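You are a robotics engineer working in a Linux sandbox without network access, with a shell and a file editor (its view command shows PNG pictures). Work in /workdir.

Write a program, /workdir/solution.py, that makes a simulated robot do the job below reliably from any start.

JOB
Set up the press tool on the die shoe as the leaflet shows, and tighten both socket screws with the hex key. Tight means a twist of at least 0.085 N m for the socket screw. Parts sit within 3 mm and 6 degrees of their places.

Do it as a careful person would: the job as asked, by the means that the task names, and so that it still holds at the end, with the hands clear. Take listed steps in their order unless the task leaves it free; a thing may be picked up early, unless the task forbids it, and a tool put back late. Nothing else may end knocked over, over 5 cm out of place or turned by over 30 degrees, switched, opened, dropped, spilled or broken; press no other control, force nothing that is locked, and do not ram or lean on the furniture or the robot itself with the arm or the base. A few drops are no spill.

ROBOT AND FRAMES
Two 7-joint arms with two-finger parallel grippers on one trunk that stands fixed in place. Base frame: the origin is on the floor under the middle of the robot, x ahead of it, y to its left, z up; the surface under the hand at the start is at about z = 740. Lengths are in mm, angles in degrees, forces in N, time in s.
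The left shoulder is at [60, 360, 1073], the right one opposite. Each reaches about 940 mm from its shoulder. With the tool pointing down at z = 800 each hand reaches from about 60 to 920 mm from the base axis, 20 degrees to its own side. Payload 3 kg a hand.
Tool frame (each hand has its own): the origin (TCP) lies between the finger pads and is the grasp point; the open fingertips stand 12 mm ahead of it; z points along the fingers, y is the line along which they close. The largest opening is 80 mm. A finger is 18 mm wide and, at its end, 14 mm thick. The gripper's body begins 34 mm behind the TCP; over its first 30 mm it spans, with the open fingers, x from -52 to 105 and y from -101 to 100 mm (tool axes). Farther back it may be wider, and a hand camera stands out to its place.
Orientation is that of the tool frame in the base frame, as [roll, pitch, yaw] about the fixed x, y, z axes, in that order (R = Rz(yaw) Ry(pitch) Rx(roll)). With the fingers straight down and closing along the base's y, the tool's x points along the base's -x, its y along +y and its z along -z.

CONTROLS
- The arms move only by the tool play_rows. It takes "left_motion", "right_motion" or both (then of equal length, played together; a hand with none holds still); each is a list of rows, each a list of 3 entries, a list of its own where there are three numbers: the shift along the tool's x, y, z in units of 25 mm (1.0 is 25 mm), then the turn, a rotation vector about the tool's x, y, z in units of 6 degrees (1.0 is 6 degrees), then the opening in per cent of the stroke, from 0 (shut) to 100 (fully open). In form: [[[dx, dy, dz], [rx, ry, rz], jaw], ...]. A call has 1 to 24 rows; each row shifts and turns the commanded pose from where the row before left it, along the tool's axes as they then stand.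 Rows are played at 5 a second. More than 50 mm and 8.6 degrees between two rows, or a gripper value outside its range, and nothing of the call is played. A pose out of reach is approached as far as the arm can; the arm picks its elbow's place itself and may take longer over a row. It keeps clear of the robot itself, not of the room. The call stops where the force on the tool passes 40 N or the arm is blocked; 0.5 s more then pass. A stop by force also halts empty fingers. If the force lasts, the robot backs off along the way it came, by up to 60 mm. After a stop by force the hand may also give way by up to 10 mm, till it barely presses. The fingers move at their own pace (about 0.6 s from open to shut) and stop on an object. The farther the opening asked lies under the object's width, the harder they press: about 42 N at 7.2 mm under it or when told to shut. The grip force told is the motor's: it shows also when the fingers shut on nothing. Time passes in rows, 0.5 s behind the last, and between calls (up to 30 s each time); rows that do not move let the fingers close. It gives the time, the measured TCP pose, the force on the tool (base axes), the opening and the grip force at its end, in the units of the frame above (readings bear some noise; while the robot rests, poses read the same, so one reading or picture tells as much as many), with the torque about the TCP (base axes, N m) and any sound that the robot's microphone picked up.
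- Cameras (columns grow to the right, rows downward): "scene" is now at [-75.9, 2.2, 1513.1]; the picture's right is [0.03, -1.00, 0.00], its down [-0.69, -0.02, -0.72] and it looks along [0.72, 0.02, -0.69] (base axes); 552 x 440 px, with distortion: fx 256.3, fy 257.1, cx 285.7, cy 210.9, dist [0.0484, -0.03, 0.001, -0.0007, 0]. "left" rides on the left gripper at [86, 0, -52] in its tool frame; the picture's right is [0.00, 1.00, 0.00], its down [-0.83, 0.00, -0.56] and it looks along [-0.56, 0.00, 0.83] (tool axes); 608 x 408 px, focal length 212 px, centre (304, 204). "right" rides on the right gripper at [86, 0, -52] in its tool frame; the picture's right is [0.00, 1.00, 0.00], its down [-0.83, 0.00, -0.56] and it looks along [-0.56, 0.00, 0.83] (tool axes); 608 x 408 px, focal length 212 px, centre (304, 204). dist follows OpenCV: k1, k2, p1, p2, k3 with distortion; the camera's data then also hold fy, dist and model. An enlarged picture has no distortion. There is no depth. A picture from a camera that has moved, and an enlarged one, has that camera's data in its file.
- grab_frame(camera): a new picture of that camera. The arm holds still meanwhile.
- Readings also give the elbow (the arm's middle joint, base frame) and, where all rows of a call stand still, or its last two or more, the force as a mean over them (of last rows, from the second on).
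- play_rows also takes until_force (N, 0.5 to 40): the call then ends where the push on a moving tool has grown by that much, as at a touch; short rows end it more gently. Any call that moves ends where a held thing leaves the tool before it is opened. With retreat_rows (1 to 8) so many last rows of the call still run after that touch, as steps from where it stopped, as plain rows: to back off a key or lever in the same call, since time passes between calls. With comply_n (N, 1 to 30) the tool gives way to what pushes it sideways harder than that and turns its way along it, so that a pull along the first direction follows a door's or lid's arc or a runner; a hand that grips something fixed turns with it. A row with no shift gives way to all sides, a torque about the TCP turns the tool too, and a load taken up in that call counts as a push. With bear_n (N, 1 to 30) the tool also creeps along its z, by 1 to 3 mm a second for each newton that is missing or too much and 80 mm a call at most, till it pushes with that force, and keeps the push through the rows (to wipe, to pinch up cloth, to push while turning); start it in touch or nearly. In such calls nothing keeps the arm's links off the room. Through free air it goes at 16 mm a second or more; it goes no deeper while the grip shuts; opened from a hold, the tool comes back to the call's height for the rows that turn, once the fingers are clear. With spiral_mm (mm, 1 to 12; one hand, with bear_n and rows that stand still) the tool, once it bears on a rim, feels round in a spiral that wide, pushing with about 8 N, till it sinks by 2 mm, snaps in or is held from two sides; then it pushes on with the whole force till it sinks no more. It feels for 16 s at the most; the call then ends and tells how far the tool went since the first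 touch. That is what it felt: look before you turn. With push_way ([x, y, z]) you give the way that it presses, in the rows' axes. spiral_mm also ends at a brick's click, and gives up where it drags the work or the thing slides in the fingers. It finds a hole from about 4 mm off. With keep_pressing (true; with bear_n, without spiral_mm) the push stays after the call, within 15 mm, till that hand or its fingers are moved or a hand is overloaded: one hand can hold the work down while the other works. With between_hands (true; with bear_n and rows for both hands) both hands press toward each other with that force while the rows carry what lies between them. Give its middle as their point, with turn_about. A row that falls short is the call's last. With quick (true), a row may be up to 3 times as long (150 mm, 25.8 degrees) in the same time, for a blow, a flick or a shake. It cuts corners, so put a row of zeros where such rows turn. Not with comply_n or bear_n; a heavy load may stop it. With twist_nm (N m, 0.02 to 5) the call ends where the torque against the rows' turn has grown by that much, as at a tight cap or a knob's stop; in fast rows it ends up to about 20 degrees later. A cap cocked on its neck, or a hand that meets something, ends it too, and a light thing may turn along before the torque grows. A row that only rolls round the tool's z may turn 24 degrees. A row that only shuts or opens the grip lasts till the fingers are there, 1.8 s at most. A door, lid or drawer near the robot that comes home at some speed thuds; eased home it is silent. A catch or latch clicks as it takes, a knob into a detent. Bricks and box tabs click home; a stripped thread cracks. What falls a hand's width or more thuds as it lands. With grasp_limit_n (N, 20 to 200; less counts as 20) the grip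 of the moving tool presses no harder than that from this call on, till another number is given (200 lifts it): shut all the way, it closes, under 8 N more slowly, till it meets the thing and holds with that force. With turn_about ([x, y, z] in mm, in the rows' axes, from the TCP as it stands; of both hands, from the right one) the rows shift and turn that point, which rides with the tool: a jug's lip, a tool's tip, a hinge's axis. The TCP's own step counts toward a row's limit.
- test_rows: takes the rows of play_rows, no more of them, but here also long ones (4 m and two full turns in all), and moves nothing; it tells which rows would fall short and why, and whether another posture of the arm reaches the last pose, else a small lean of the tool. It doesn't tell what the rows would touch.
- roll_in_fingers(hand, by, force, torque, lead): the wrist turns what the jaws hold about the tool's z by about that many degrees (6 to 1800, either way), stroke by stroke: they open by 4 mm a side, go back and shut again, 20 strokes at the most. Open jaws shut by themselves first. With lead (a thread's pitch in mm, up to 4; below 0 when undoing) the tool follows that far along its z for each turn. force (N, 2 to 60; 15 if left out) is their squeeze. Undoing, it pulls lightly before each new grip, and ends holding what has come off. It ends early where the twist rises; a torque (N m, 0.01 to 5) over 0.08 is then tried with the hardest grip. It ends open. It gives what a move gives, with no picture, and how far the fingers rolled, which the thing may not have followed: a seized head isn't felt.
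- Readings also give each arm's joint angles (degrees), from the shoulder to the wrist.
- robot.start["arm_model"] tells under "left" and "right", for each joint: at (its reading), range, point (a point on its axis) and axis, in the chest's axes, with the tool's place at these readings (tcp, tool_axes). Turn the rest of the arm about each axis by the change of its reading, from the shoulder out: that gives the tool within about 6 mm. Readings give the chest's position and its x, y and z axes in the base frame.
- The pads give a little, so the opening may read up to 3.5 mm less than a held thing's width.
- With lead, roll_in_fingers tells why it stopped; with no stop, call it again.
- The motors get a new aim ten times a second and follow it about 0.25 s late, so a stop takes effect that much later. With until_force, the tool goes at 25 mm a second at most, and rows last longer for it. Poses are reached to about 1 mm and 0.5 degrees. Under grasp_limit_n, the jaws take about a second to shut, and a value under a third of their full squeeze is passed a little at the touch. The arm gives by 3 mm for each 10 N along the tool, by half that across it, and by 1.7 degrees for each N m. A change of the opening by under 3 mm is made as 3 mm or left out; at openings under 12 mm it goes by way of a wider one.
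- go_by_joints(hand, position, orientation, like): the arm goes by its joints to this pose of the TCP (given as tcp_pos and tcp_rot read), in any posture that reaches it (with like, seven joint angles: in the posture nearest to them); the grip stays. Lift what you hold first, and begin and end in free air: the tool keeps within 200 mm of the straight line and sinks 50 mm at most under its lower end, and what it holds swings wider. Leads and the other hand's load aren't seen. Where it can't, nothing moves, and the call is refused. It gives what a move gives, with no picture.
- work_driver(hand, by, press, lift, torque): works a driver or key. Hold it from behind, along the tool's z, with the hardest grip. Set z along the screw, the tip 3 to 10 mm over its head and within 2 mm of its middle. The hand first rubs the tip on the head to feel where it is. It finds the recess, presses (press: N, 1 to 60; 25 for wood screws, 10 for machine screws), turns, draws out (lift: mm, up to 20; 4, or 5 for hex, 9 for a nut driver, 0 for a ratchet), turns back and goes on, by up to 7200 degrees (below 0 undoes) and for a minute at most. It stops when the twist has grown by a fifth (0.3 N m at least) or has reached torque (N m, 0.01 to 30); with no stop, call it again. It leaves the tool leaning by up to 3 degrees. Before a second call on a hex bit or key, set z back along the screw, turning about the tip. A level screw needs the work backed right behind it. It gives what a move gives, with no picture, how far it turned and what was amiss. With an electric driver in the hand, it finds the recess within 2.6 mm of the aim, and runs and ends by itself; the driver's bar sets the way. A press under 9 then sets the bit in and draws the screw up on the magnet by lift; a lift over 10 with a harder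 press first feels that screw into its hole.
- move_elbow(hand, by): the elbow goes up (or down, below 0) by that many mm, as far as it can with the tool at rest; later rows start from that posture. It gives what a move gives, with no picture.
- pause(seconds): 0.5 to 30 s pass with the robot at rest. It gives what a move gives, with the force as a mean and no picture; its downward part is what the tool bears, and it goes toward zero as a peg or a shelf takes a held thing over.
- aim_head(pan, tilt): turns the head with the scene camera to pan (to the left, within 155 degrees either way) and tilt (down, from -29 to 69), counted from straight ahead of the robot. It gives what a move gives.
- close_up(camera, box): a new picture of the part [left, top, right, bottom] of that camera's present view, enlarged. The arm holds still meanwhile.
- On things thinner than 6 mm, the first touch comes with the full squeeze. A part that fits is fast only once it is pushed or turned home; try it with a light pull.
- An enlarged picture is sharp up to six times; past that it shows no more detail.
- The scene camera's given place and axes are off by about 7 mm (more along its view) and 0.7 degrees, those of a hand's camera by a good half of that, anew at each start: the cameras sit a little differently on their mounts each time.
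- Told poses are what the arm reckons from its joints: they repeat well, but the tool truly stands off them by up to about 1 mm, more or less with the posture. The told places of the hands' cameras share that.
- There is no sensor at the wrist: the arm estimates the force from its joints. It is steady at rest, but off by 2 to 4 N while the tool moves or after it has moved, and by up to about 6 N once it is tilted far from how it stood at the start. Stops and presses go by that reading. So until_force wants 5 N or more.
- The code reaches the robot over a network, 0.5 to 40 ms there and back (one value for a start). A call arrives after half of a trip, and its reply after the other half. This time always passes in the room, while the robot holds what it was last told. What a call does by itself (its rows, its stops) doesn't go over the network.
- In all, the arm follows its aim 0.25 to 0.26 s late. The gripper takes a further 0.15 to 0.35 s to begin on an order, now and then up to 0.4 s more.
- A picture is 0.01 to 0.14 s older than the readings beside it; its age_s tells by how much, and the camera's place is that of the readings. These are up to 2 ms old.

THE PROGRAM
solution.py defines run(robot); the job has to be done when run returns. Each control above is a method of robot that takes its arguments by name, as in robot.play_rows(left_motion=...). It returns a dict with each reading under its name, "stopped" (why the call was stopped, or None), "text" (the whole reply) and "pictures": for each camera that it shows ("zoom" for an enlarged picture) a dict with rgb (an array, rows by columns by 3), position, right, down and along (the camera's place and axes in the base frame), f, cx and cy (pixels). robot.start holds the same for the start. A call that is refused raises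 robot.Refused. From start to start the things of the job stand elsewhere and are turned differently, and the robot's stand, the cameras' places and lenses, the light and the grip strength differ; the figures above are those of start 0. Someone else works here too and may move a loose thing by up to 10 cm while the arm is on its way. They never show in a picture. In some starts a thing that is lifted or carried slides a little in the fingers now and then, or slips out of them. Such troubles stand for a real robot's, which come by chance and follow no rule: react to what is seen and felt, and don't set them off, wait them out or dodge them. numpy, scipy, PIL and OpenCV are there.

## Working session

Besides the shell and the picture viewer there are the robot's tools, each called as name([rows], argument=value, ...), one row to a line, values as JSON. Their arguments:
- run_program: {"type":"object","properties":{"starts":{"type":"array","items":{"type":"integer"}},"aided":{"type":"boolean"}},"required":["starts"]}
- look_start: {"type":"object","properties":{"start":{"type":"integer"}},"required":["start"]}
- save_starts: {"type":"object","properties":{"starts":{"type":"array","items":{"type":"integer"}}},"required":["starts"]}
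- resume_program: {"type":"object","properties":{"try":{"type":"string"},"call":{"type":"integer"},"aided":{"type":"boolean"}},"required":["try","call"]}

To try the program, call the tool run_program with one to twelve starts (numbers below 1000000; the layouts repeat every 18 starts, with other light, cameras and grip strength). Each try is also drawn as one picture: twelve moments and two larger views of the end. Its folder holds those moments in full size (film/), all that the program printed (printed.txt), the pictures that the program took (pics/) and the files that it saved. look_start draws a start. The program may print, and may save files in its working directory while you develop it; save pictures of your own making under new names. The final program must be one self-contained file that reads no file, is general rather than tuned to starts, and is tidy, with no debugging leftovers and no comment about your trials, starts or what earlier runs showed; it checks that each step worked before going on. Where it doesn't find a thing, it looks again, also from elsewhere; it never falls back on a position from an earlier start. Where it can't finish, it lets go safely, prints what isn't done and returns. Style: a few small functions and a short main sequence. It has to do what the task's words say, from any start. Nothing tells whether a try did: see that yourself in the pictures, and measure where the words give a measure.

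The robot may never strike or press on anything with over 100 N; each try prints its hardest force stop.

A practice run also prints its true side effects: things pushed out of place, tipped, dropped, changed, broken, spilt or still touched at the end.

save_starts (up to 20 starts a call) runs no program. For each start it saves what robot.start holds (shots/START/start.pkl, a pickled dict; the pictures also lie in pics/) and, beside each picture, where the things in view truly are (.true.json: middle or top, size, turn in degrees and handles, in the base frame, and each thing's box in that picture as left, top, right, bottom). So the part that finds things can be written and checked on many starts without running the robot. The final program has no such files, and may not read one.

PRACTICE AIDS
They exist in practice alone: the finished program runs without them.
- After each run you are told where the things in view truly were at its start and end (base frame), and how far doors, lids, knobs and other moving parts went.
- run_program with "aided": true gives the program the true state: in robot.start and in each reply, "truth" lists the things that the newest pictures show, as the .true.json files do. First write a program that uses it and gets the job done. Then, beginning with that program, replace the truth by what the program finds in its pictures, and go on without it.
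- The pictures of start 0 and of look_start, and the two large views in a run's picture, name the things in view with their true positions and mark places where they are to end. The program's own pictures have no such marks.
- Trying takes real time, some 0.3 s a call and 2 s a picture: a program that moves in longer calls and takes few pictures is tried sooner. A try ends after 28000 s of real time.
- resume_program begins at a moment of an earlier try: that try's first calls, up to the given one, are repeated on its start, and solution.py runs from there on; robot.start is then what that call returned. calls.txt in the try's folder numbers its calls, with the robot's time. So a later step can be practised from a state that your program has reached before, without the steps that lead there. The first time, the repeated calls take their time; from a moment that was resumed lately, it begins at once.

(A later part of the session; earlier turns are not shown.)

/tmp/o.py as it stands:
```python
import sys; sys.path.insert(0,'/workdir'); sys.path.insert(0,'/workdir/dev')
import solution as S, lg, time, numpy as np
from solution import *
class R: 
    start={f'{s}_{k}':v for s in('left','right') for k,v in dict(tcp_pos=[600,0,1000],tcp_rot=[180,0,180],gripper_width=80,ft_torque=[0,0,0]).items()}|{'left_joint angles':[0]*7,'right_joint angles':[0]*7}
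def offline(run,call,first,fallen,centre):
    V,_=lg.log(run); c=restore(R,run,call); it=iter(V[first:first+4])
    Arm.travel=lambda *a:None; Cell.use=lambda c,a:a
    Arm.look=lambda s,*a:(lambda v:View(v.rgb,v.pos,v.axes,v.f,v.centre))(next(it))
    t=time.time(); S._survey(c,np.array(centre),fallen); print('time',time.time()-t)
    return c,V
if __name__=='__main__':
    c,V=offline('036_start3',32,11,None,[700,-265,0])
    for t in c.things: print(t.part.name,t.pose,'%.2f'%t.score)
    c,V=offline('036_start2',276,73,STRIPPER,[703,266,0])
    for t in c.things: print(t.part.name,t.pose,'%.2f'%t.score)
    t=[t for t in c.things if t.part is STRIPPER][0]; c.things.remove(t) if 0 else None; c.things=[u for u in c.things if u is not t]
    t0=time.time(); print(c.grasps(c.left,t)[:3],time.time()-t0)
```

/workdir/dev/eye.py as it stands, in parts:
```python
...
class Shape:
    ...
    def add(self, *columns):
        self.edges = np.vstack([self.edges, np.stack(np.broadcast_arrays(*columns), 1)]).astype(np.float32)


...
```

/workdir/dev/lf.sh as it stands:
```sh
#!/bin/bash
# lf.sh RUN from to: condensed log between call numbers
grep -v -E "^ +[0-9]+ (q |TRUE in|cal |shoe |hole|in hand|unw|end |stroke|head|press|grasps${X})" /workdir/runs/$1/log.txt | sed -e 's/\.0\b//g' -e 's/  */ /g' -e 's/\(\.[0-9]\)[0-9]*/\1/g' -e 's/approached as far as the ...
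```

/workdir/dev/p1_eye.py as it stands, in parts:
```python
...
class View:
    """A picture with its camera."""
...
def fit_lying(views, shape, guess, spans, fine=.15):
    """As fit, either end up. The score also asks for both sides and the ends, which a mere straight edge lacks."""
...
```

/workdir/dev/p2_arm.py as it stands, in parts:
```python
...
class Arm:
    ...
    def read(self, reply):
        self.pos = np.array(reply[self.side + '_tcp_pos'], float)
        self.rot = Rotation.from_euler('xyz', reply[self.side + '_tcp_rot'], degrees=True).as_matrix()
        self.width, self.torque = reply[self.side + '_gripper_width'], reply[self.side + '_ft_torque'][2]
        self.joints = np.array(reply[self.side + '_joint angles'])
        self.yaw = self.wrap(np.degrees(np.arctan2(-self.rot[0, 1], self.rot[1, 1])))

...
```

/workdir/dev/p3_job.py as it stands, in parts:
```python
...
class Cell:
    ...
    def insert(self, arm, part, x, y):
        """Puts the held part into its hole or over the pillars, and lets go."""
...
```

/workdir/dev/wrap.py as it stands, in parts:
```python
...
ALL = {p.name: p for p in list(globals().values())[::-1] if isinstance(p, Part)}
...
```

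```bash
cd /workdir; X="|carry|placed|tap" dev/lf.sh 043_start17 359 651
```

```text
== 359 t 744.9 ('gauge pin', 40, -45)
 365 inspect [ 583.4 -262.4 762.3 0. 90. ] [('gauge pin', [583.1, -262.7, 764.1, 0, 90], 0.7), ('socket screw', [584, -262.4, 766.5, 0, 90], 0.1)]
 365 grasp left [ 583.1 -262.7 783.0] 270 22
 367 short 0.1
 374 DROP [778.3 25.8 783.9]
gauge pin: HARNESS drop; looking again
 392 survey [718.4 25.9 791. ] [([740, -207, 763, 0, 90], 0.5), ([775, 32, 784, 120, 63], 0.2), ([772, -31, 749, 181, 4], 0.2)] 16
 392 TRUTH {(855, 4, 744, -98, 90), (778, 115, 773, -81, 0)}
 395 SHORT , row 1 (row 1: the arm is stretched; short by 4 mm and 1 degrees)
 401 inspect [775. 32.2 783.5 120.0 63.1] [('gauge pin', [776.7, 28.5, 778.5, 301.6, -67.7], 0.3)]
 406 inspect [ 739.9 -207.3 763.4 0. 90. ] [('gauge pin', [740, -208.2, 763.4, 0, 90], 0.2), ('socket screw', [740.1, -207.3, 765.1, 0, 90], 0.5)]
 414 inspect [771.5 -31.3 748.7 180.5 4.1] [('gauge pin', [774.9, -31.5, 750.3, 179.9, -0.5], 0.1)]
 422 survey [ 700.4 -164.1 791. ] [([740, -207, 763, 0, 90], 0.5), ([722, -35, 738, 360, 1], 0.2)] 15
 422 TRUTH {(855, 4, 744, -98, 90), (778, 115, 773, -81, 0)}
 428 inspect [ 740.1 -207.4 763.1 0. 90. ] [('gauge pin', [738.9, -208, 764.6, 0, 90], 0.2), ('socket screw', [739.1, -207.1, 766.2, 0, 90], 0.4)]
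 433 inspect [721.5 -34.9 738.1 360.4 0.7 ] [('gauge pin', [721.9, -35.2, 739.5, 538, -7.8], 0.1)]
 442 survey [700.4 70.8 791. ] [([774, 34, 782, 298, -55], 0.2)] 15
 442 TRUTH {(855, 4, 744, -98, 90), (778, 115, 773, -81, 0)}
 445 SHORT , row 1 (row 1: the arm is stretched; short by 4 mm and 0 degrees)
 451 inspect [774.4 34.0 782.4 297.7 -55.2] [('gauge pin', [776.7, 28.7, 778.4, 480.5, 67.6], 0.2)]
 462 survey [700.5 310.8 791. ] [([720, 177, 740, 180, 0], 0.2), ([588, 388, 763, 478, -50], 0.2)] 16
 462 TRUTH {(855, 4, 744, -98, 90), (778, 115, 773, -81, 0)}
 467 inspect [719.7 176.5 739.8 179.6 0.4] [('gauge pin', [724.2, 175.9, 735.5, 360.4, -2.2], 0.1)]
 472 inspect [587.8 388.1 763.0 477.6 -49.8] [('gauge pin', [583.7, 388.3, 760.6, 462.9, -51.3], 0.0)]
 483 survey [558.4 -59.0 791. ] [([735, 59, 772, 300, 1], 0.2), ([722, -33, 747, 360, 5], 0.2), ([373, 4, 756, 0, 90], 0.2)] 17
 483 TRUTH {(855, 4, 744, -98, 90), (778, 115, 773, -81, 0)}
 487 inspect [734.9 59.2 772.4 300.0 0.6] [('gauge pin', [730.8, 57.6, 777.3, 483.7, -8.6], 0.1)]
 491 inspect [721.7 -33.0 747.1 359.5 5.3] [('gauge pin', [719.4, -28.3, 744.6, 537.3, -9], 0.1)]
 498 inspect [372.9 3.6 755.8 0. 90. ] [('gauge pin', [374.5, -1.2, 755.4, 0, 90], 0.2), ('socket screw', [373.5, -0.2, 759.6, 0, 90], 0.0)]
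 509 survey [558.5 200.9 791. ] [([719, 176, 742, 179, -0], 0.3), ([728, 84, 773, 95, 10], 0.2), ([689, 149, 766, 271, -0], 0.2)] 17
 509 TRUTH {(855, 4, 744, -98, 90), (778, 115, 773, -81, 0)}
 513 inspect [719.1 176.3 741.8 179.2 -0.0] [('gauge pin', [721.2, 177.1, 742.3, 361.2, 5.1], 0.1)]
 520 inspect [728.2 84.1 772.8 95.3 9.5] [('gauge pin', [727.4, 83.3, 777.5, 87.2, 12.6], 0.0)]
 525 inspect [689.2 149.0 765.9 270.5 -0.4] [('gauge pin', [689.4, 150.3, 767.3, 450.1, 0.4], 0.1)]
 534 survey [ 558.3 -319.0 791. ] [([534, -373, 745, 180, 5], 0.2), ([620, -373, 743, -1, -5], 0.2)] 16
 534 TRUTH {(855, 4, 744, -98, 90)}
 540 inspect [ 534.4 -372.5 744.6 179.6 5.1] [('gauge pin', [534.8, -372.8, 742.2, 180, 0], 0.1)]
 545 inspect [ 620.4 -372.7 743.0 -0.6 -4.6] [('gauge pin', [621.3, -372.5, 739.7, -0.1, -0.4], 0.1)]
 553 survey [658.4 130.8 791. ] [([773, 36, 780, 300, -46], 0.2), ([500, -6, 741, 269, -2], 0.2)] 17
 553 TRUTH {(855, 4, 744, -98, 90), (778, 115, 773, -81, 0)}
 562 inspect [772.8 35.6 780.2 300.0 -46.3] [('gauge pin', [775.3, 32.9, 781.8, 291.9, -59.6], 0.1)]
 566 inspect [500.4 -5.8 741.1 268.9 -1.6] [('gauge pin', [500.6, -8.2, 742.1, 449.7, 0.2], 0.1)]
 574 survey [ 658.4 -129.1 791. ] [([721, -37, 742, 360, 3], 0.2), ([477, -49, 761, 0, 90], 0.2)] 17
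 574 TRUTH {(855, 4, 744, -98, 90), (778, 115, 773, -81, 0)}
 579 inspect [721.4 -36.5 741.8 360.2 3.0] [('gauge pin', [721.6, -35.6, 741, 538.1, -6.1], 0.1)]
 587 inspect [476.5 -49.3 760.9 0. 90. ] [('gauge pin', [469.6, -53, 763.7, 0, 90], 0.1), ('socket screw', [471.3, -54.6, 763.2, 0, 90], 0.0)]
 597 survey [658.5 370.8 791. ] [([500, 357, 741, 269, -3], 0.2), ([500, 319, 741, 270, -2], 0.2), ([500, 337, 741, 270, -1], 0.2)] 17
 597 TRUTH {(855, 4, 744, -98, 90), (778, 115, 773, -81, 0)}
 601 inspect [499.7 357.4 741.3 269.4 -2.5] [('gauge pin', [500.1, 356.3, 741.6, 270, -0.1], 0.1)]
 604 SHORT , row 23 (row 23: joint 7 at its end (1 is at the shoulder); short by 20 mm and 3 degrees)
 605 SHORT , row 1 (row 1: joint 7 at its end (1 is at the shoulder); short by 18 mm and 3 degrees)
 606 SHORT , row 1 (row 1: joint 7 at its end (1 is at the shoulder); short by 18 mm and 3 degrees)
gauge pin: the right arm did not get to [544. 279. 882.]; looking again
 608 SHORT , row 1 (row 1: joint 7 at its end (1 is at the shoulder); short by 5 mm and 0 degrees)
 609 SHORT , row 1 (row 1: joint 7 at its end (1 is at the shoulder); short by 14 mm and 0 degrees)
 610 SHORT , row 1 (row 1: joint 7 at its end (1 is at the shoulder); short by 10 mm and 1 degrees)
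gauge pin: the right arm did not get to [543. 261. 942.]; looking again
 622 survey [559.7 480.4 791. ] [([500, 337, 741, 270, -1], 0.2)] 15
 622 TRUTH {(855, 4, 744, -98, 90), (778, 115, 773, -81, 0)}
 626 inspect [499.7 337.4 741.3 269.7 -0.9] [('gauge pin', [500.1, 339.2, 742, 269.9, 0.1], 0.1)]
 638 survey [ 700.4 -164.1 791. ] [([740, -207, 764, 0, 90], 0.5), ([740, -262, 763, 0, 90], 0.4)] 14
 638 TRUTH {(855, 4, 744, -98, 90), (778, 115, 773, -81, 0)}
 644 inspect [ 740.0 -207.3 763.6 0. 90. ] [('gauge pin', [739.6, -208, 764.1, 0, 90], 0.2), ('socket screw', [739.7, -207.2, 765.7, 0, 90], 0.5)]
 650 inspect [ 739.9 -262.1 763.0 0. 90. ] [('gauge pin', [738.6, -262.3, 763.3, 0, 90], 0.2), ('socket screw', [739.8, -262.4, 765.5, 0, 90], 0.5)]
FAILED gauge pin HARNESS cap
== 651 t 1357.6 ('guide pillar', 0, 58)
```

```bash
cd /workdir; X="|carry|placed|tap" dev/lf.sh 043_start17 1362 1653 | head -60
```

```text
== 1362 t 2754.4 ('socket screw', 0, 41)
 1370 inspect [ 739.9 -207.4 765.0 0. 90. ] [('gauge pin', [739.6, -207.2, 762.3, 0, 90], 0.2), ('socket screw', [739.6, -208, 766.4, 0, 90], 0.3)]
 1370 grasp right [ 739.5 -207.9 786.3] 90 23.7
 1372 short -0.2
 1379 DROP [739.6 111.4 855.2]
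socket screw: HARNESS drop; looking again
 1393 survey [718.4 109.7 791. ] [([740, -263, 765, 0, 90], 0.4), ([725, 108, 842, 196, 10], 0.4)] 4
 1393 TRUTH {(725, 108, 843, -81, 83), (739, -263, 766, -90, 0)}
 1399 inspect [724.6 108.3 841.8 196.3 10.5 ] [('socket screw', [724.7, 107.5, 841.8, 194.8, 11.6], 0.4)]
 1399 grasp left [724.6 107.5 850.8] 269.8 45.4
 1401 short 0.5
 1407 set down [596.1 69.9 738.5]
 1421 survey [596.1 69.9 791. ] [([740, -263, 765, 0, 90], 0.4), ([596, 71, 743, 17, 9], 0.4)] 4
 1421 TRUTH {(596, 70, 744, 101, 84), (739, -263, 766, -90, 0)}
 1426 inspect [596.4 70.7 742.8 16.5 8.7] [('socket screw', [595.9, 69.9, 743, 17, 8.5], 0.4)]
 1426 grasp left [593.1 68.9 751.5] 17.0 23.7
 1429 short 0.8
 1441 inspect [587.9 70.6 928. 0. 90. ] [('socket screw', [588.9, 71.5, 927.8, 0, 90], 0.3)]
 1441 grasp right [588.9 71.5 947.7] 90 23.7
 1443 short 0.8
 1473 survey [718.4 110.4 791. ] [([740, -263, 765, 0, 90], 0.4), ([736, 117, 853, 110, 62], 0.2)] 4
 1473 TRUTH {(739, -263, 766, -90, 0), (737, 111, 830, -50, 5)}
 1480 inspect [735.6 116.6 853. 109.7 61.5] [('socket screw', [731.9, 116, 850.7, 300.7, -58.7], 0.0)]
 1488 inspect [ 739.9 -262.5 765.1 0. 90. ] [('gauge pin', [738, -262.3, 764.7, 0, 90], 0.2), ('socket screw', [739.3, -262.4, 766, 0, 90], 0.4)]
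 1488 grasp right [ 739.2 -262.4 786.0] 40 23.7
 1490 short 0.4
 1526 survey [718.4 103. 791. ] [([738, 104, 854, -79, 89], 0.5)] 3
 1526 TRUTH set()
 1532 inspect [738.2 104.2 853.7 -78.8 89.4 ] [('socket screw', [737.6, 103.3, 853.6, -83.4, 89.8], 0.5)]
 1532 grasp left [737.5 103.3 853.6] -83.4 23.7
 1534 short 0.5
 1539 set down [596.8 70.6 773.5]
 1551 survey [596.8 70.6 791. ] [([577, 57, 742, 326, 16], 0.4), ([608, 69, 742, 337, 12], 0.4), ([735, 109, 852, -126, 74], 0.2)] 5
 1551 TRUTH {(576, 56, 744, -119, 84), (607, 69, 744, -119, 84)}
 1556 inspect [576.7 56.5 742.4 326.0 15.7] [('socket screw', [575.9, 55.7, 743.6, 323.7, 18.1], 0.3)]
 1556 grasp left [567.4 61.9 751.6] 323.6 23.7
 1559 short 0.8
 1564 set down [595.8 70.6 744.2 ]
 1577 survey [595.8 70.6 791. ] [([588, 84, 743, 40, 12], 0.3), ([608, 69, 743, 161, 3], 0.2), ([729, 116, 850, 153, 50], 0.2)] 5
 1577 TRUTH {(587, 83, 744, 127, 84), (607, 68, 744, -118, 84)}
 1583 inspect [587.9 83.9 743.1 39.8 11.6] [('socket screw', [586.9, 83.4, 743.5, 37.2, 8.2], 0.4)]
 1583 grasp left [584.5 81.5 752.0] 37.1 23.7
 1586 short 6.2
 1587 grasp left [590.6 86.2 752.0] 37.1 23.7
 1590 short 6.4
 1591 grasp left [578.4 76.9 752.0] 37.1 23.7
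 1594 short 0.3
 1604 inspect [587.9 70.6 928. 0. 90. ] [('socket screw', [588.6, 72.1, 928.2, 0, 90], 0.3)]
 1604 grasp right [588.5 72.0 948.1] 90 23.7
 1606 short 0.2
 1636 survey [718.4 110.3 791. ] [([608, 69, 743, 336, 8], 0.4)] 3
 1636 TRUTH {(736, 111, 830, -18, 4), (607, 69, 744, -120, 84)}
 1641 inspect [608.0 69.3 743.3 336.1 8.3] [('socket screw', [608.2, 68.5, 743.1, 516.3, -17.3], 0.4)]
 1641 grasp left [610.8 67.3 752.7 ] 696.2 23.7
 1644 short -0.2
 1650 set down [596.5 70.1 738.0]
FAILED socket screw HARNESS cap
Traceback (most recent call last):
 File "solution.py", line 1100, in run
 try: job(Spy(robot))
```

```bash
cd /workdir; X="|carry|placed|tap" dev/lf.sh 043_start10 549 841 | head -70
```

```text
== 549 t 1040.4 ('guide pillar', 0, -58)
 556 inspect [ 649.9 -180.2 738.5 -0.4 0.6] [('guide pillar', [649.1, -181.4, 745, 179.8, 0.1], 0.2)]
 564 survey [ 599.6 -314.9 791. ] [([717, -358, 800, 0, 90], 0.5), ([684, -134, 795, 86, 28], 0.2), ([655, -183, 748, 7, 3], 0.2)] 15
 564 TRUTH {(717, -358, 800, -90, 0), (638, -22, 800, 100, 180)}
 570 inspect [ 717.2 -358.2 800.2 0. 90. ] [('guide pillar', [717.3, -358.2, 800.1, 0, 90], 0.6)]
 570 grasp right [ 717.3 -358.2 849.1] 90 26
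 572 short -0
 575 DROP [ 555.4 -240.4 804.4]
guide pillar: HARNESS drop; looking again
 587 survey [ 554.7 -240.4 791. ] [([614, -203, 746, -0, 0], 0.5), ([400, -111, 794, 0, 90], 0.2)] 14
 587 TRUTH {(614, -202, 746, 91, 90), (638, -22, 800, 100, 180)}
 592 inspect [ 614.4 -203.3 746.2 -0.1 0.3] [('guide pillar', [613.7, -202.5, 746.2, 180.6, -0.4], 0.6)]
 592 grasp right [ 613.7 -202.4 752.7 ] 180.6 16
 595 short 27.4
 596 grasp right [ 607.2 -202.5 752.7 ] 180.6 16
 598 short 27.7
 599 grasp right [ 620.1 -202.3 752.7 ] 180.6 16
 601 short 27.6
 602 grasp right [ 619.9 -200.7 752.7 ] 375.6 22.3
 605 short 27.7
 606 drag [-0.1 0.9 0. ]
 610 STOP stopped in row 2 (right hand): the force on the tool passed its limit at 40 N (the readings are from after the stop); the commanded pose is now the me 
guide pillar: the right arm did not get to [ 612. -191. 902.]; looking again
 622 survey [ 609.7 -191. 791. ] [([400, -111, 794, 0, 90], 0.2), ([587, -137, 769, 90, 0], 0.2)] 14
 622 TRUTH {(614, -197, 746, 91, 90), (638, -22, 800, 100, 180)}
 626 inspect [ 587.4 -137.0 768.7 89.7 0.2] [('guide pillar', [587.1, -136.4, 768, 89.8, -0.3], 0.2)]
 630 inspect [ 399.5 -110.7 793.9 0. 90. ] [('guide pillar', [398, -105.8, 800.2, 0, 90], 0.1)]
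 639 survey [ 599.6 -314.9 791. ] [] 11
 639 TRUTH {(614, -197, 746, 91, 90), (638, -22, 800, 100, 180)}
 648 survey [600.3 -79.9 791. ] [] 11
 648 TRUTH {(614, -197, 746, 91, 90), (638, -22, 800, 100, 180)}
 657 survey [601. 160.0 791. ] [([543, 125, 754, 269, -4], 0.2), ([644, 22, 748, 173, 1], 0.2)] 13
 657 TRUTH {(614, -197, 746, 91, 90), (638, -22, 800, 100, 180)}
 661 inspect [543.1 125.4 754.0 268.9 -4.4] [('guide pillar', [539.6, 126.8, 749.9, 450.4, -0.3], 0.2)]
 665 inspect [644.1 22.1 747.6 172.6 0.7] [('guide pillar', [648.4, 20.9, 746.7, 180.3, -1.1], 0.3)]
 665 grasp left [614.8 20.7 752.7 ] 180.2 26
 668 short 32.8
 669 grasp left [601.8 20.7 752.7 ] 180.2 26
 671 short 33
 672 grasp left [614.8 20.7 752.7 ] 180.2 16
 674 short 32.9
 675 grasp left [608.3 20.7 752.7 ] 180.2 26
 677 short 33
 678 drag [-0.0 1. 0. ]
guide pillar: the fingers meet something beside the guide pillar; looking again
 693 survey [618.4 49.8 791. ] [([542, 124, 756, 270, 1], 0.3)] 12
 693 TRUTH {(638, -22, 800, 101, 180), (614, -197, 746, 91, 90)}
 697 inspect [542.3 124.3 756.2 270.4 0.6] [('guide pillar', [539.1, 128.6, 751.2, 269.5, 3.7], 0.1)]
 708 survey [ 599.6 -314.9 791. ] [([680, -132, 791, 98, 27], 0.2)] 12
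 708 TRUTH {(638, -22, 800, 101, 180), (614, -197, 746, 91, 90)}
 713 inspect [ 679.9 -132.3 790.6 97.9 26.9] [('guide pillar', [678.7, -135, 795.9, 281.3, -33.8], 0.1)]
 722 survey [600.3 -79.9 791. ] [] 11
 722 TRUTH {(638, -22, 800, 101, 180), (614, -197, 746, 91, 90)}
 732 survey [601. 160.0 791. ] [] 11
 732 TRUTH {(638, -22, 800, 101, 180), (614, -197, 746, 91, 90)}
 742 survey [ 457.9 -209.5 791. ] [([588, -138, 767, 271, -2], 0.4), ([585, -73, 772, 270, -1], 0.2)] 13
 742 TRUTH {(638, -22, 800, 101, 180), (614, -197, 746, 91, 90)}
 747 inspect [ 587.6 -138.3 767.3 270.5 -2.2] [('guide pillar', [587.2, -131, 767.8, 449.9, -0], 0.1)]
 751 inspect [585.3 -73.4 772.1 270.2 -0.5] [('guide pillar', [587.2, -68.4, 767.9, 449.8, 0.1], 0.1)]
 763 survey [458.6 50.4 791. ] [([545, 125, 757, 90, 0], 0.2), ([585, -29, 774, 271, -1], 0.2)] 13
 763 TRUTH {(638, -22, 800, 101, 180), (614, -197, 746, 91, 90)}
 767 inspect [544.6 125.2 756.8 89.9 0.2] [('guide pillar', [542.3, 125.9, 754, 88.8, 6], 0.1)]
 775 inspect [585.2 -28.6 774.3 270.7 -1.0] [('guide pillar', [587.2, -34.1, 767.7, 449.7, -0.9], 0.2)]
 784 survey [ 457.1 -469.5 791. ] [([465, -526, 743, 180, 1], 0.2), ([581, -527, 742, -0, 0], 0.2)] 13
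 784 TRUTH {(638, -22, 800, 101, 180), (614, -197, 746, 91, 90)}
 790 inspect [ 464.9 -526.4 742.6 180.1 1.0] [('guide pillar', [467.7, -525.6, 736.6, 179.8, -0.5], 0.2)]
 796 inspect [ 581.1 -526.7 741.7 -0.0 0.3] [('guide pillar', [579.1, -523.9, 747.9, -0.2, 0.2], 0.2)]
 807 survey [558.4 -19.8 791. ] [([400, 55, 744, 90, -1], 0.2), ([698, -129, 772, 270, 0], 0.2)] 14
 807 TRUTH {(638, -22, 800, 101, 180), (614, -197, 746, 91, 90)}
 812 inspect [400.4 54.5 744.3 90.1 -1.3] [('guide pillar', [398.3, 58.3, 739.6, 90.5, -0.8], 0.1)]
```

```bash
cd /workdir; grep -E "^ +14(4[3-9]|5[0-9]|6[0-6]) " runs/043_start17/log.txt | grep -v " q " | cut -c1-130; grep -E "^ +16(0[7-9]|1[0-9]|2[0-9]) " runs/043_start17/log.txt | grep -v " q " | cut -c1-130; grep -A16 "== .*socket screw', 0, 41" runs/039_start7/log.txt | grep -E "TRUE|tap|end|placed|in hand" | cut -c1-130; X="|carry|placed|tap|TRUTH" W=150 dev/lf.sh 043_start17 750 932 | grep -v short
```

```text
   1443 short 0.8
   1448 carry [[589.0, 72.0], [608.0, 88.0], [614.0, 92.0], [638.0, 112.0], [738.0, 112.0]] [31, 53, 75, 75, 75, 75, 75, 75, 75, 7
   1453 TRUE in hand socket screw [-0.1 -1.1 21.2] 8 w 8.8
   1455 TRUE in hand socket screw [-0.1 -0.  20.4] 7 w 8.8
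   1455 in hand [ 0.    0.19 35.91] [ 0.    0.   35.91] [ 0. 90.] 0.59
   1455 hole [-1.17  0.23 -0.13] 0.58
   1458 tap [0. 0.] [-0.34  0.14 -9.23]
   1459 end [  0.03  -0.23 -16.04] 1.3
   1465 placed [-1.53 -2.22 -1.3   0.    0.  ] 0.09
   1611 carry [[589.0, 72.0], [608.0, 88.0], [614.0, 92.0], [638.0, 112.0], [738.0, 112.0]] [31, 53, 75, 75, 75, 75, 75, 75, 75, 7
   1616 TRUE in hand socket screw [ 0.6 -0.9 19.5] 7 w 8.8
   1618 TRUE in hand socket screw [ 0.3  0.6 19.1] 7 w 8.8
   1618 in hand [ 0.    0.14 35.12] [ 0.    0.   35.12] [ 0. 90.] 0.56
   1618 hole [-1.36  0.39 -0.41] 0.57
   1621 tap [0. 0.] [-0.54 -0.32 -9.28]
   1622 end [  0.05  -0.38 -16.65] 0.4
   1628 placed [-1.32 -0.86 -0.32  0.    0.  ] 0.07
   545 TRUE in hand shank plate [ -0.6 -40.1  42. ] 0 w 9.0
   547 TRUE in hand shank plate [40.2 -0.9 42.1] 0 w 9.0
   547 in hand [ 0.   -0.   34.94] [-0.    0.   34.94] [ 0. 90.] 0.47
   550 tap [0. 0.] [ 0.01  0.37 -8.31]
   551 end [ -0.03   0.57 -16.81] 0.8
 750 inspect [702.9 310.4 764.2 269.8 0.2] [('stripper plate', [702.7, 310.8, 764.7, 449.9, -0.1], 0.6)]
 750 grasp left [702.6 315.8 772.1] 629.9 58
 755 DROP [723. 70.5 863.4]
stripper plate: HARNESS drop; looking again
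 774 survey [718.4 75.1 791. ] [([701, 72, 770, 270, 0], 0.6)] 12
 782 inspect [701.3 71.8 770.1 270.3 0.1] [('stripper plate', [700.6, 71.6, 770.7, 270.3, 0.1], 0.6)]
 782 grasp left [700.6 76.6 778.2] 270.2 58
 785 grasp left [700.6 66.6 778.2] 450.2 58
 790 grasp left [700.6 76.6 778.2] 270.2 48
 795 grasp left [700.6 66.6 778.2] 450.2 48
 800 drag [-1. -0. 0.]
stripper plate: the fingers meet something beside the stripper plate; looking again
 821 survey [676.6 71.5 791. ] [([670, 71, 742, 89, -0], 0.6)] 12
 827 inspect [669.6 71.2 742.0 88.9 -0.0] [('stripper plate', [669.1, 70.7, 742.4, 88.8, -0.2], 0.6)]
 827 grasp left [669.2 75.6 749.9] 268.7 58
 830 grasp left [669.0 65.6 749.9] 88.7 58
 835 grasp left [669.2 75.6 749.9] 268.7 48
 840 grasp left [669.0 65.6 749.9] 88.7 48
 845 drag [-1. 0.0 0. ]
stripper plate: the fingers meet something beside the stripper plate; looking again
 869 survey [646.8 71.5 791. ] [([653, 74, 743, 281, -0], 0.7)] 12
 877 inspect [652.6 73.9 742.5 280.7 -0.0] [('stripper plate', [651.9, 73.5, 742.6, 280.6, 0], 0.6)]
 877 grasp left [650.9 78.4 750.1 ] 280.6 58
 880 grasp left [650.9 78.4 750.1 ] 280.6 48
 884 drag [-1. 0.0 0. ]
stripper plate: the fingers meet something beside the stripper plate; looking again
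 908 survey [628.9 73.5 791. ] [([633, 75, 742, 287, 0], 0.6)] 12
 915 inspect [633.1 75.1 742.2 287.2 0.1] [('stripper plate', [632.4, 74.8, 742.7, 287.1, 0.1], 0.6)]
 915 grasp left [630.9 79.5 750.1] 287.0 48
```

```bash
cd /workdir; cat > /tmp/n.py <<'E'
import sys; sys.path.insert(0,'/tmp')
from g import *
for run in sys.argv[1:]:
    V,ex=lg.log(run); L=open(f'/workdir/runs/{run}/log.txt').read().split('\n')
    S0=[View(v.rgb,v.pos,v.axes,v.f,v.centre) for v in V if 'survey' in v.tag][:8]; shoe=ex['states'][min(ex['states'])]['arms'][1]['shoe']
    res={True:[],False:[]}; seen=set()
    for i,l in enumerate(L):
        if l.startswith('==') and '(' in l and "'" in l: part=ALL[l.split("'")[1]]
        m=re.match(r' +(\d+) survey \[[^\]]*\] (\[.*\]) \d+',l)
        if not m: continue
        T=eval(L[i+1].split('TRUTH')[1]); vs=[v for v in V if int(v.tag.split()[0])<=int(m[1])][-4:]
        for p,s in eval(m[2]):
            p=np.array(p)
            if p[4]==90 or tuple(p) in seen: continue
            seen.add(tuple(p)); true=any(np.linalg.norm(np.array(t[:3])-p[:3])<8 for t in T)
            ref=S0[:4] if p[1]>shoe[1] else S0[4:]
            b=fit_lying(ref,part.shape,p,[1,1,2,1,2],.4)[1]
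            res[true].append('%s(%d,%d) %.2f/%.2f'%(part.name.split()[-1][:4],*(p[:2]-shoe[:2]),s,b))
    print(run,'TRUE',*res[True]); print('   FALSE',*res[False])
E
python3 /tmp/n.py 043_start10 043_start17
```

```text
043_start10 TRUE butt(-3,24) 0.31/0.15 butt(-14,-174) 0.43/0.01 butt(-14,6) 0.47/0.03 pin(-93,-275) 0.56/0.07 pin(-75,-239) 0.56/0.05 pin(-23,-300) 0.66/0.01 pill(-93,-220) 0.33/0.04 pill(-24,-122) 0.51/0.05 pill(-24,-116) 0.45/0.07
   FALSE butt(-1,7) 0.24/0.17 butt(-4,3) 0.31/0.11 pin(-250,-151) 0.20/0.11 pin(-249,-161) 0.20/0.13 pill(11,-99) 0.33/0.16 pill(45,-53) 0.24/0.21 pill(16,-102) 0.22/0.25 pill(-51,-56) 0.27/0.17 pill(-95,205) 0.26/0.23 pill(5,102) 0.21/0.21 pill(-96,204) 0.33/0.18 pill(41,-51) 0.21/0.16 pill(-50,-57) 0.43/0.17 pill(-53,7) 0.21/0.19 pill(-93,205) 0.26/0.23 pill(-53,51) 0.23/0.15 pill(-173,-445) 0.28/0.24 pill(-57,-446) 0.23/0.19 pill(-238,135) 0.23/0.18 pill(59,-48) 0.20/0.15 pill(-50,-63) 0.36/0.15 pill(-240,-321) 0.20/0.21
043_start17 TRUE butt(-71,-26) 0.34/0.10 butt(-62,-105) 0.37/0.03 butt(-137,0) 0.37/-0.05 plat(-37,1) 0.68/0.06 plat(-68,0) 0.67/0.07 plat(-85,3) 0.70/0.06 plat(-105,4) 0.68/0.05 plat(-98,4) 0.59/0.04 punc(-87,-85) 0.37/0.04 punc(-142,1) 0.36/0.08 punc(-63,-85) 0.31/0.05 punc(-143,-16) 0.37/0.08 scre(-13,37) 0.40/0.02 scre(-142,0) 0.43/0.01 scre(-161,-13) 0.47/0.02 scre(-130,-1) 0.44/0.01 scre(-150,13) 0.38/0.06 scre(-130,-1) 0.26/-0.01 scre(-130,-1) 0.48/0.00
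   FALSE butt(0,25) 0.27/0.17 butt(0,-2) 0.21/0.22 butt(-32,-90) 0.21/0.18 butt(0,-21) 0.33/0.22 butt(0,0) 0.26/0.21 pin(36,-38) 0.23/0.11 pin(33,-101) 0.21/0.19 pin(-16,-105) 0.20/0.24 pin(35,-36) 0.25/0.12 pin(-18,106) 0.28/0.31 pin(-150,317) 0.21/0.23 pin(-3,-11) 0.26/0.11 pin(-16,-103) 0.20/0.15 pin(-19,105) 0.36/0.30 pin(-10,13) 0.25/0.08 pin(-49,78) 0.22/0.22 pin(-204,-443) 0.23/0.24 pin(-118,-443) 0.20/0.16 pin(34,-34) 0.24/0.12 pin(-238,-76) 0.20/0.15 pin(-17,-107) 0.21/0.24 pin(-238,286) 0.26/0.14 pin(-238,248) 0.25/0.17 pin(-238,266) 0.21/0.19 plat(-151,0) 0.63/0.06 scre(-2,46) 0.22/0.04 scre(0,33) 0.50/0.03 scre(-3,38) 0.20/0.03 scre(-9,45) 0.20/0.10
```

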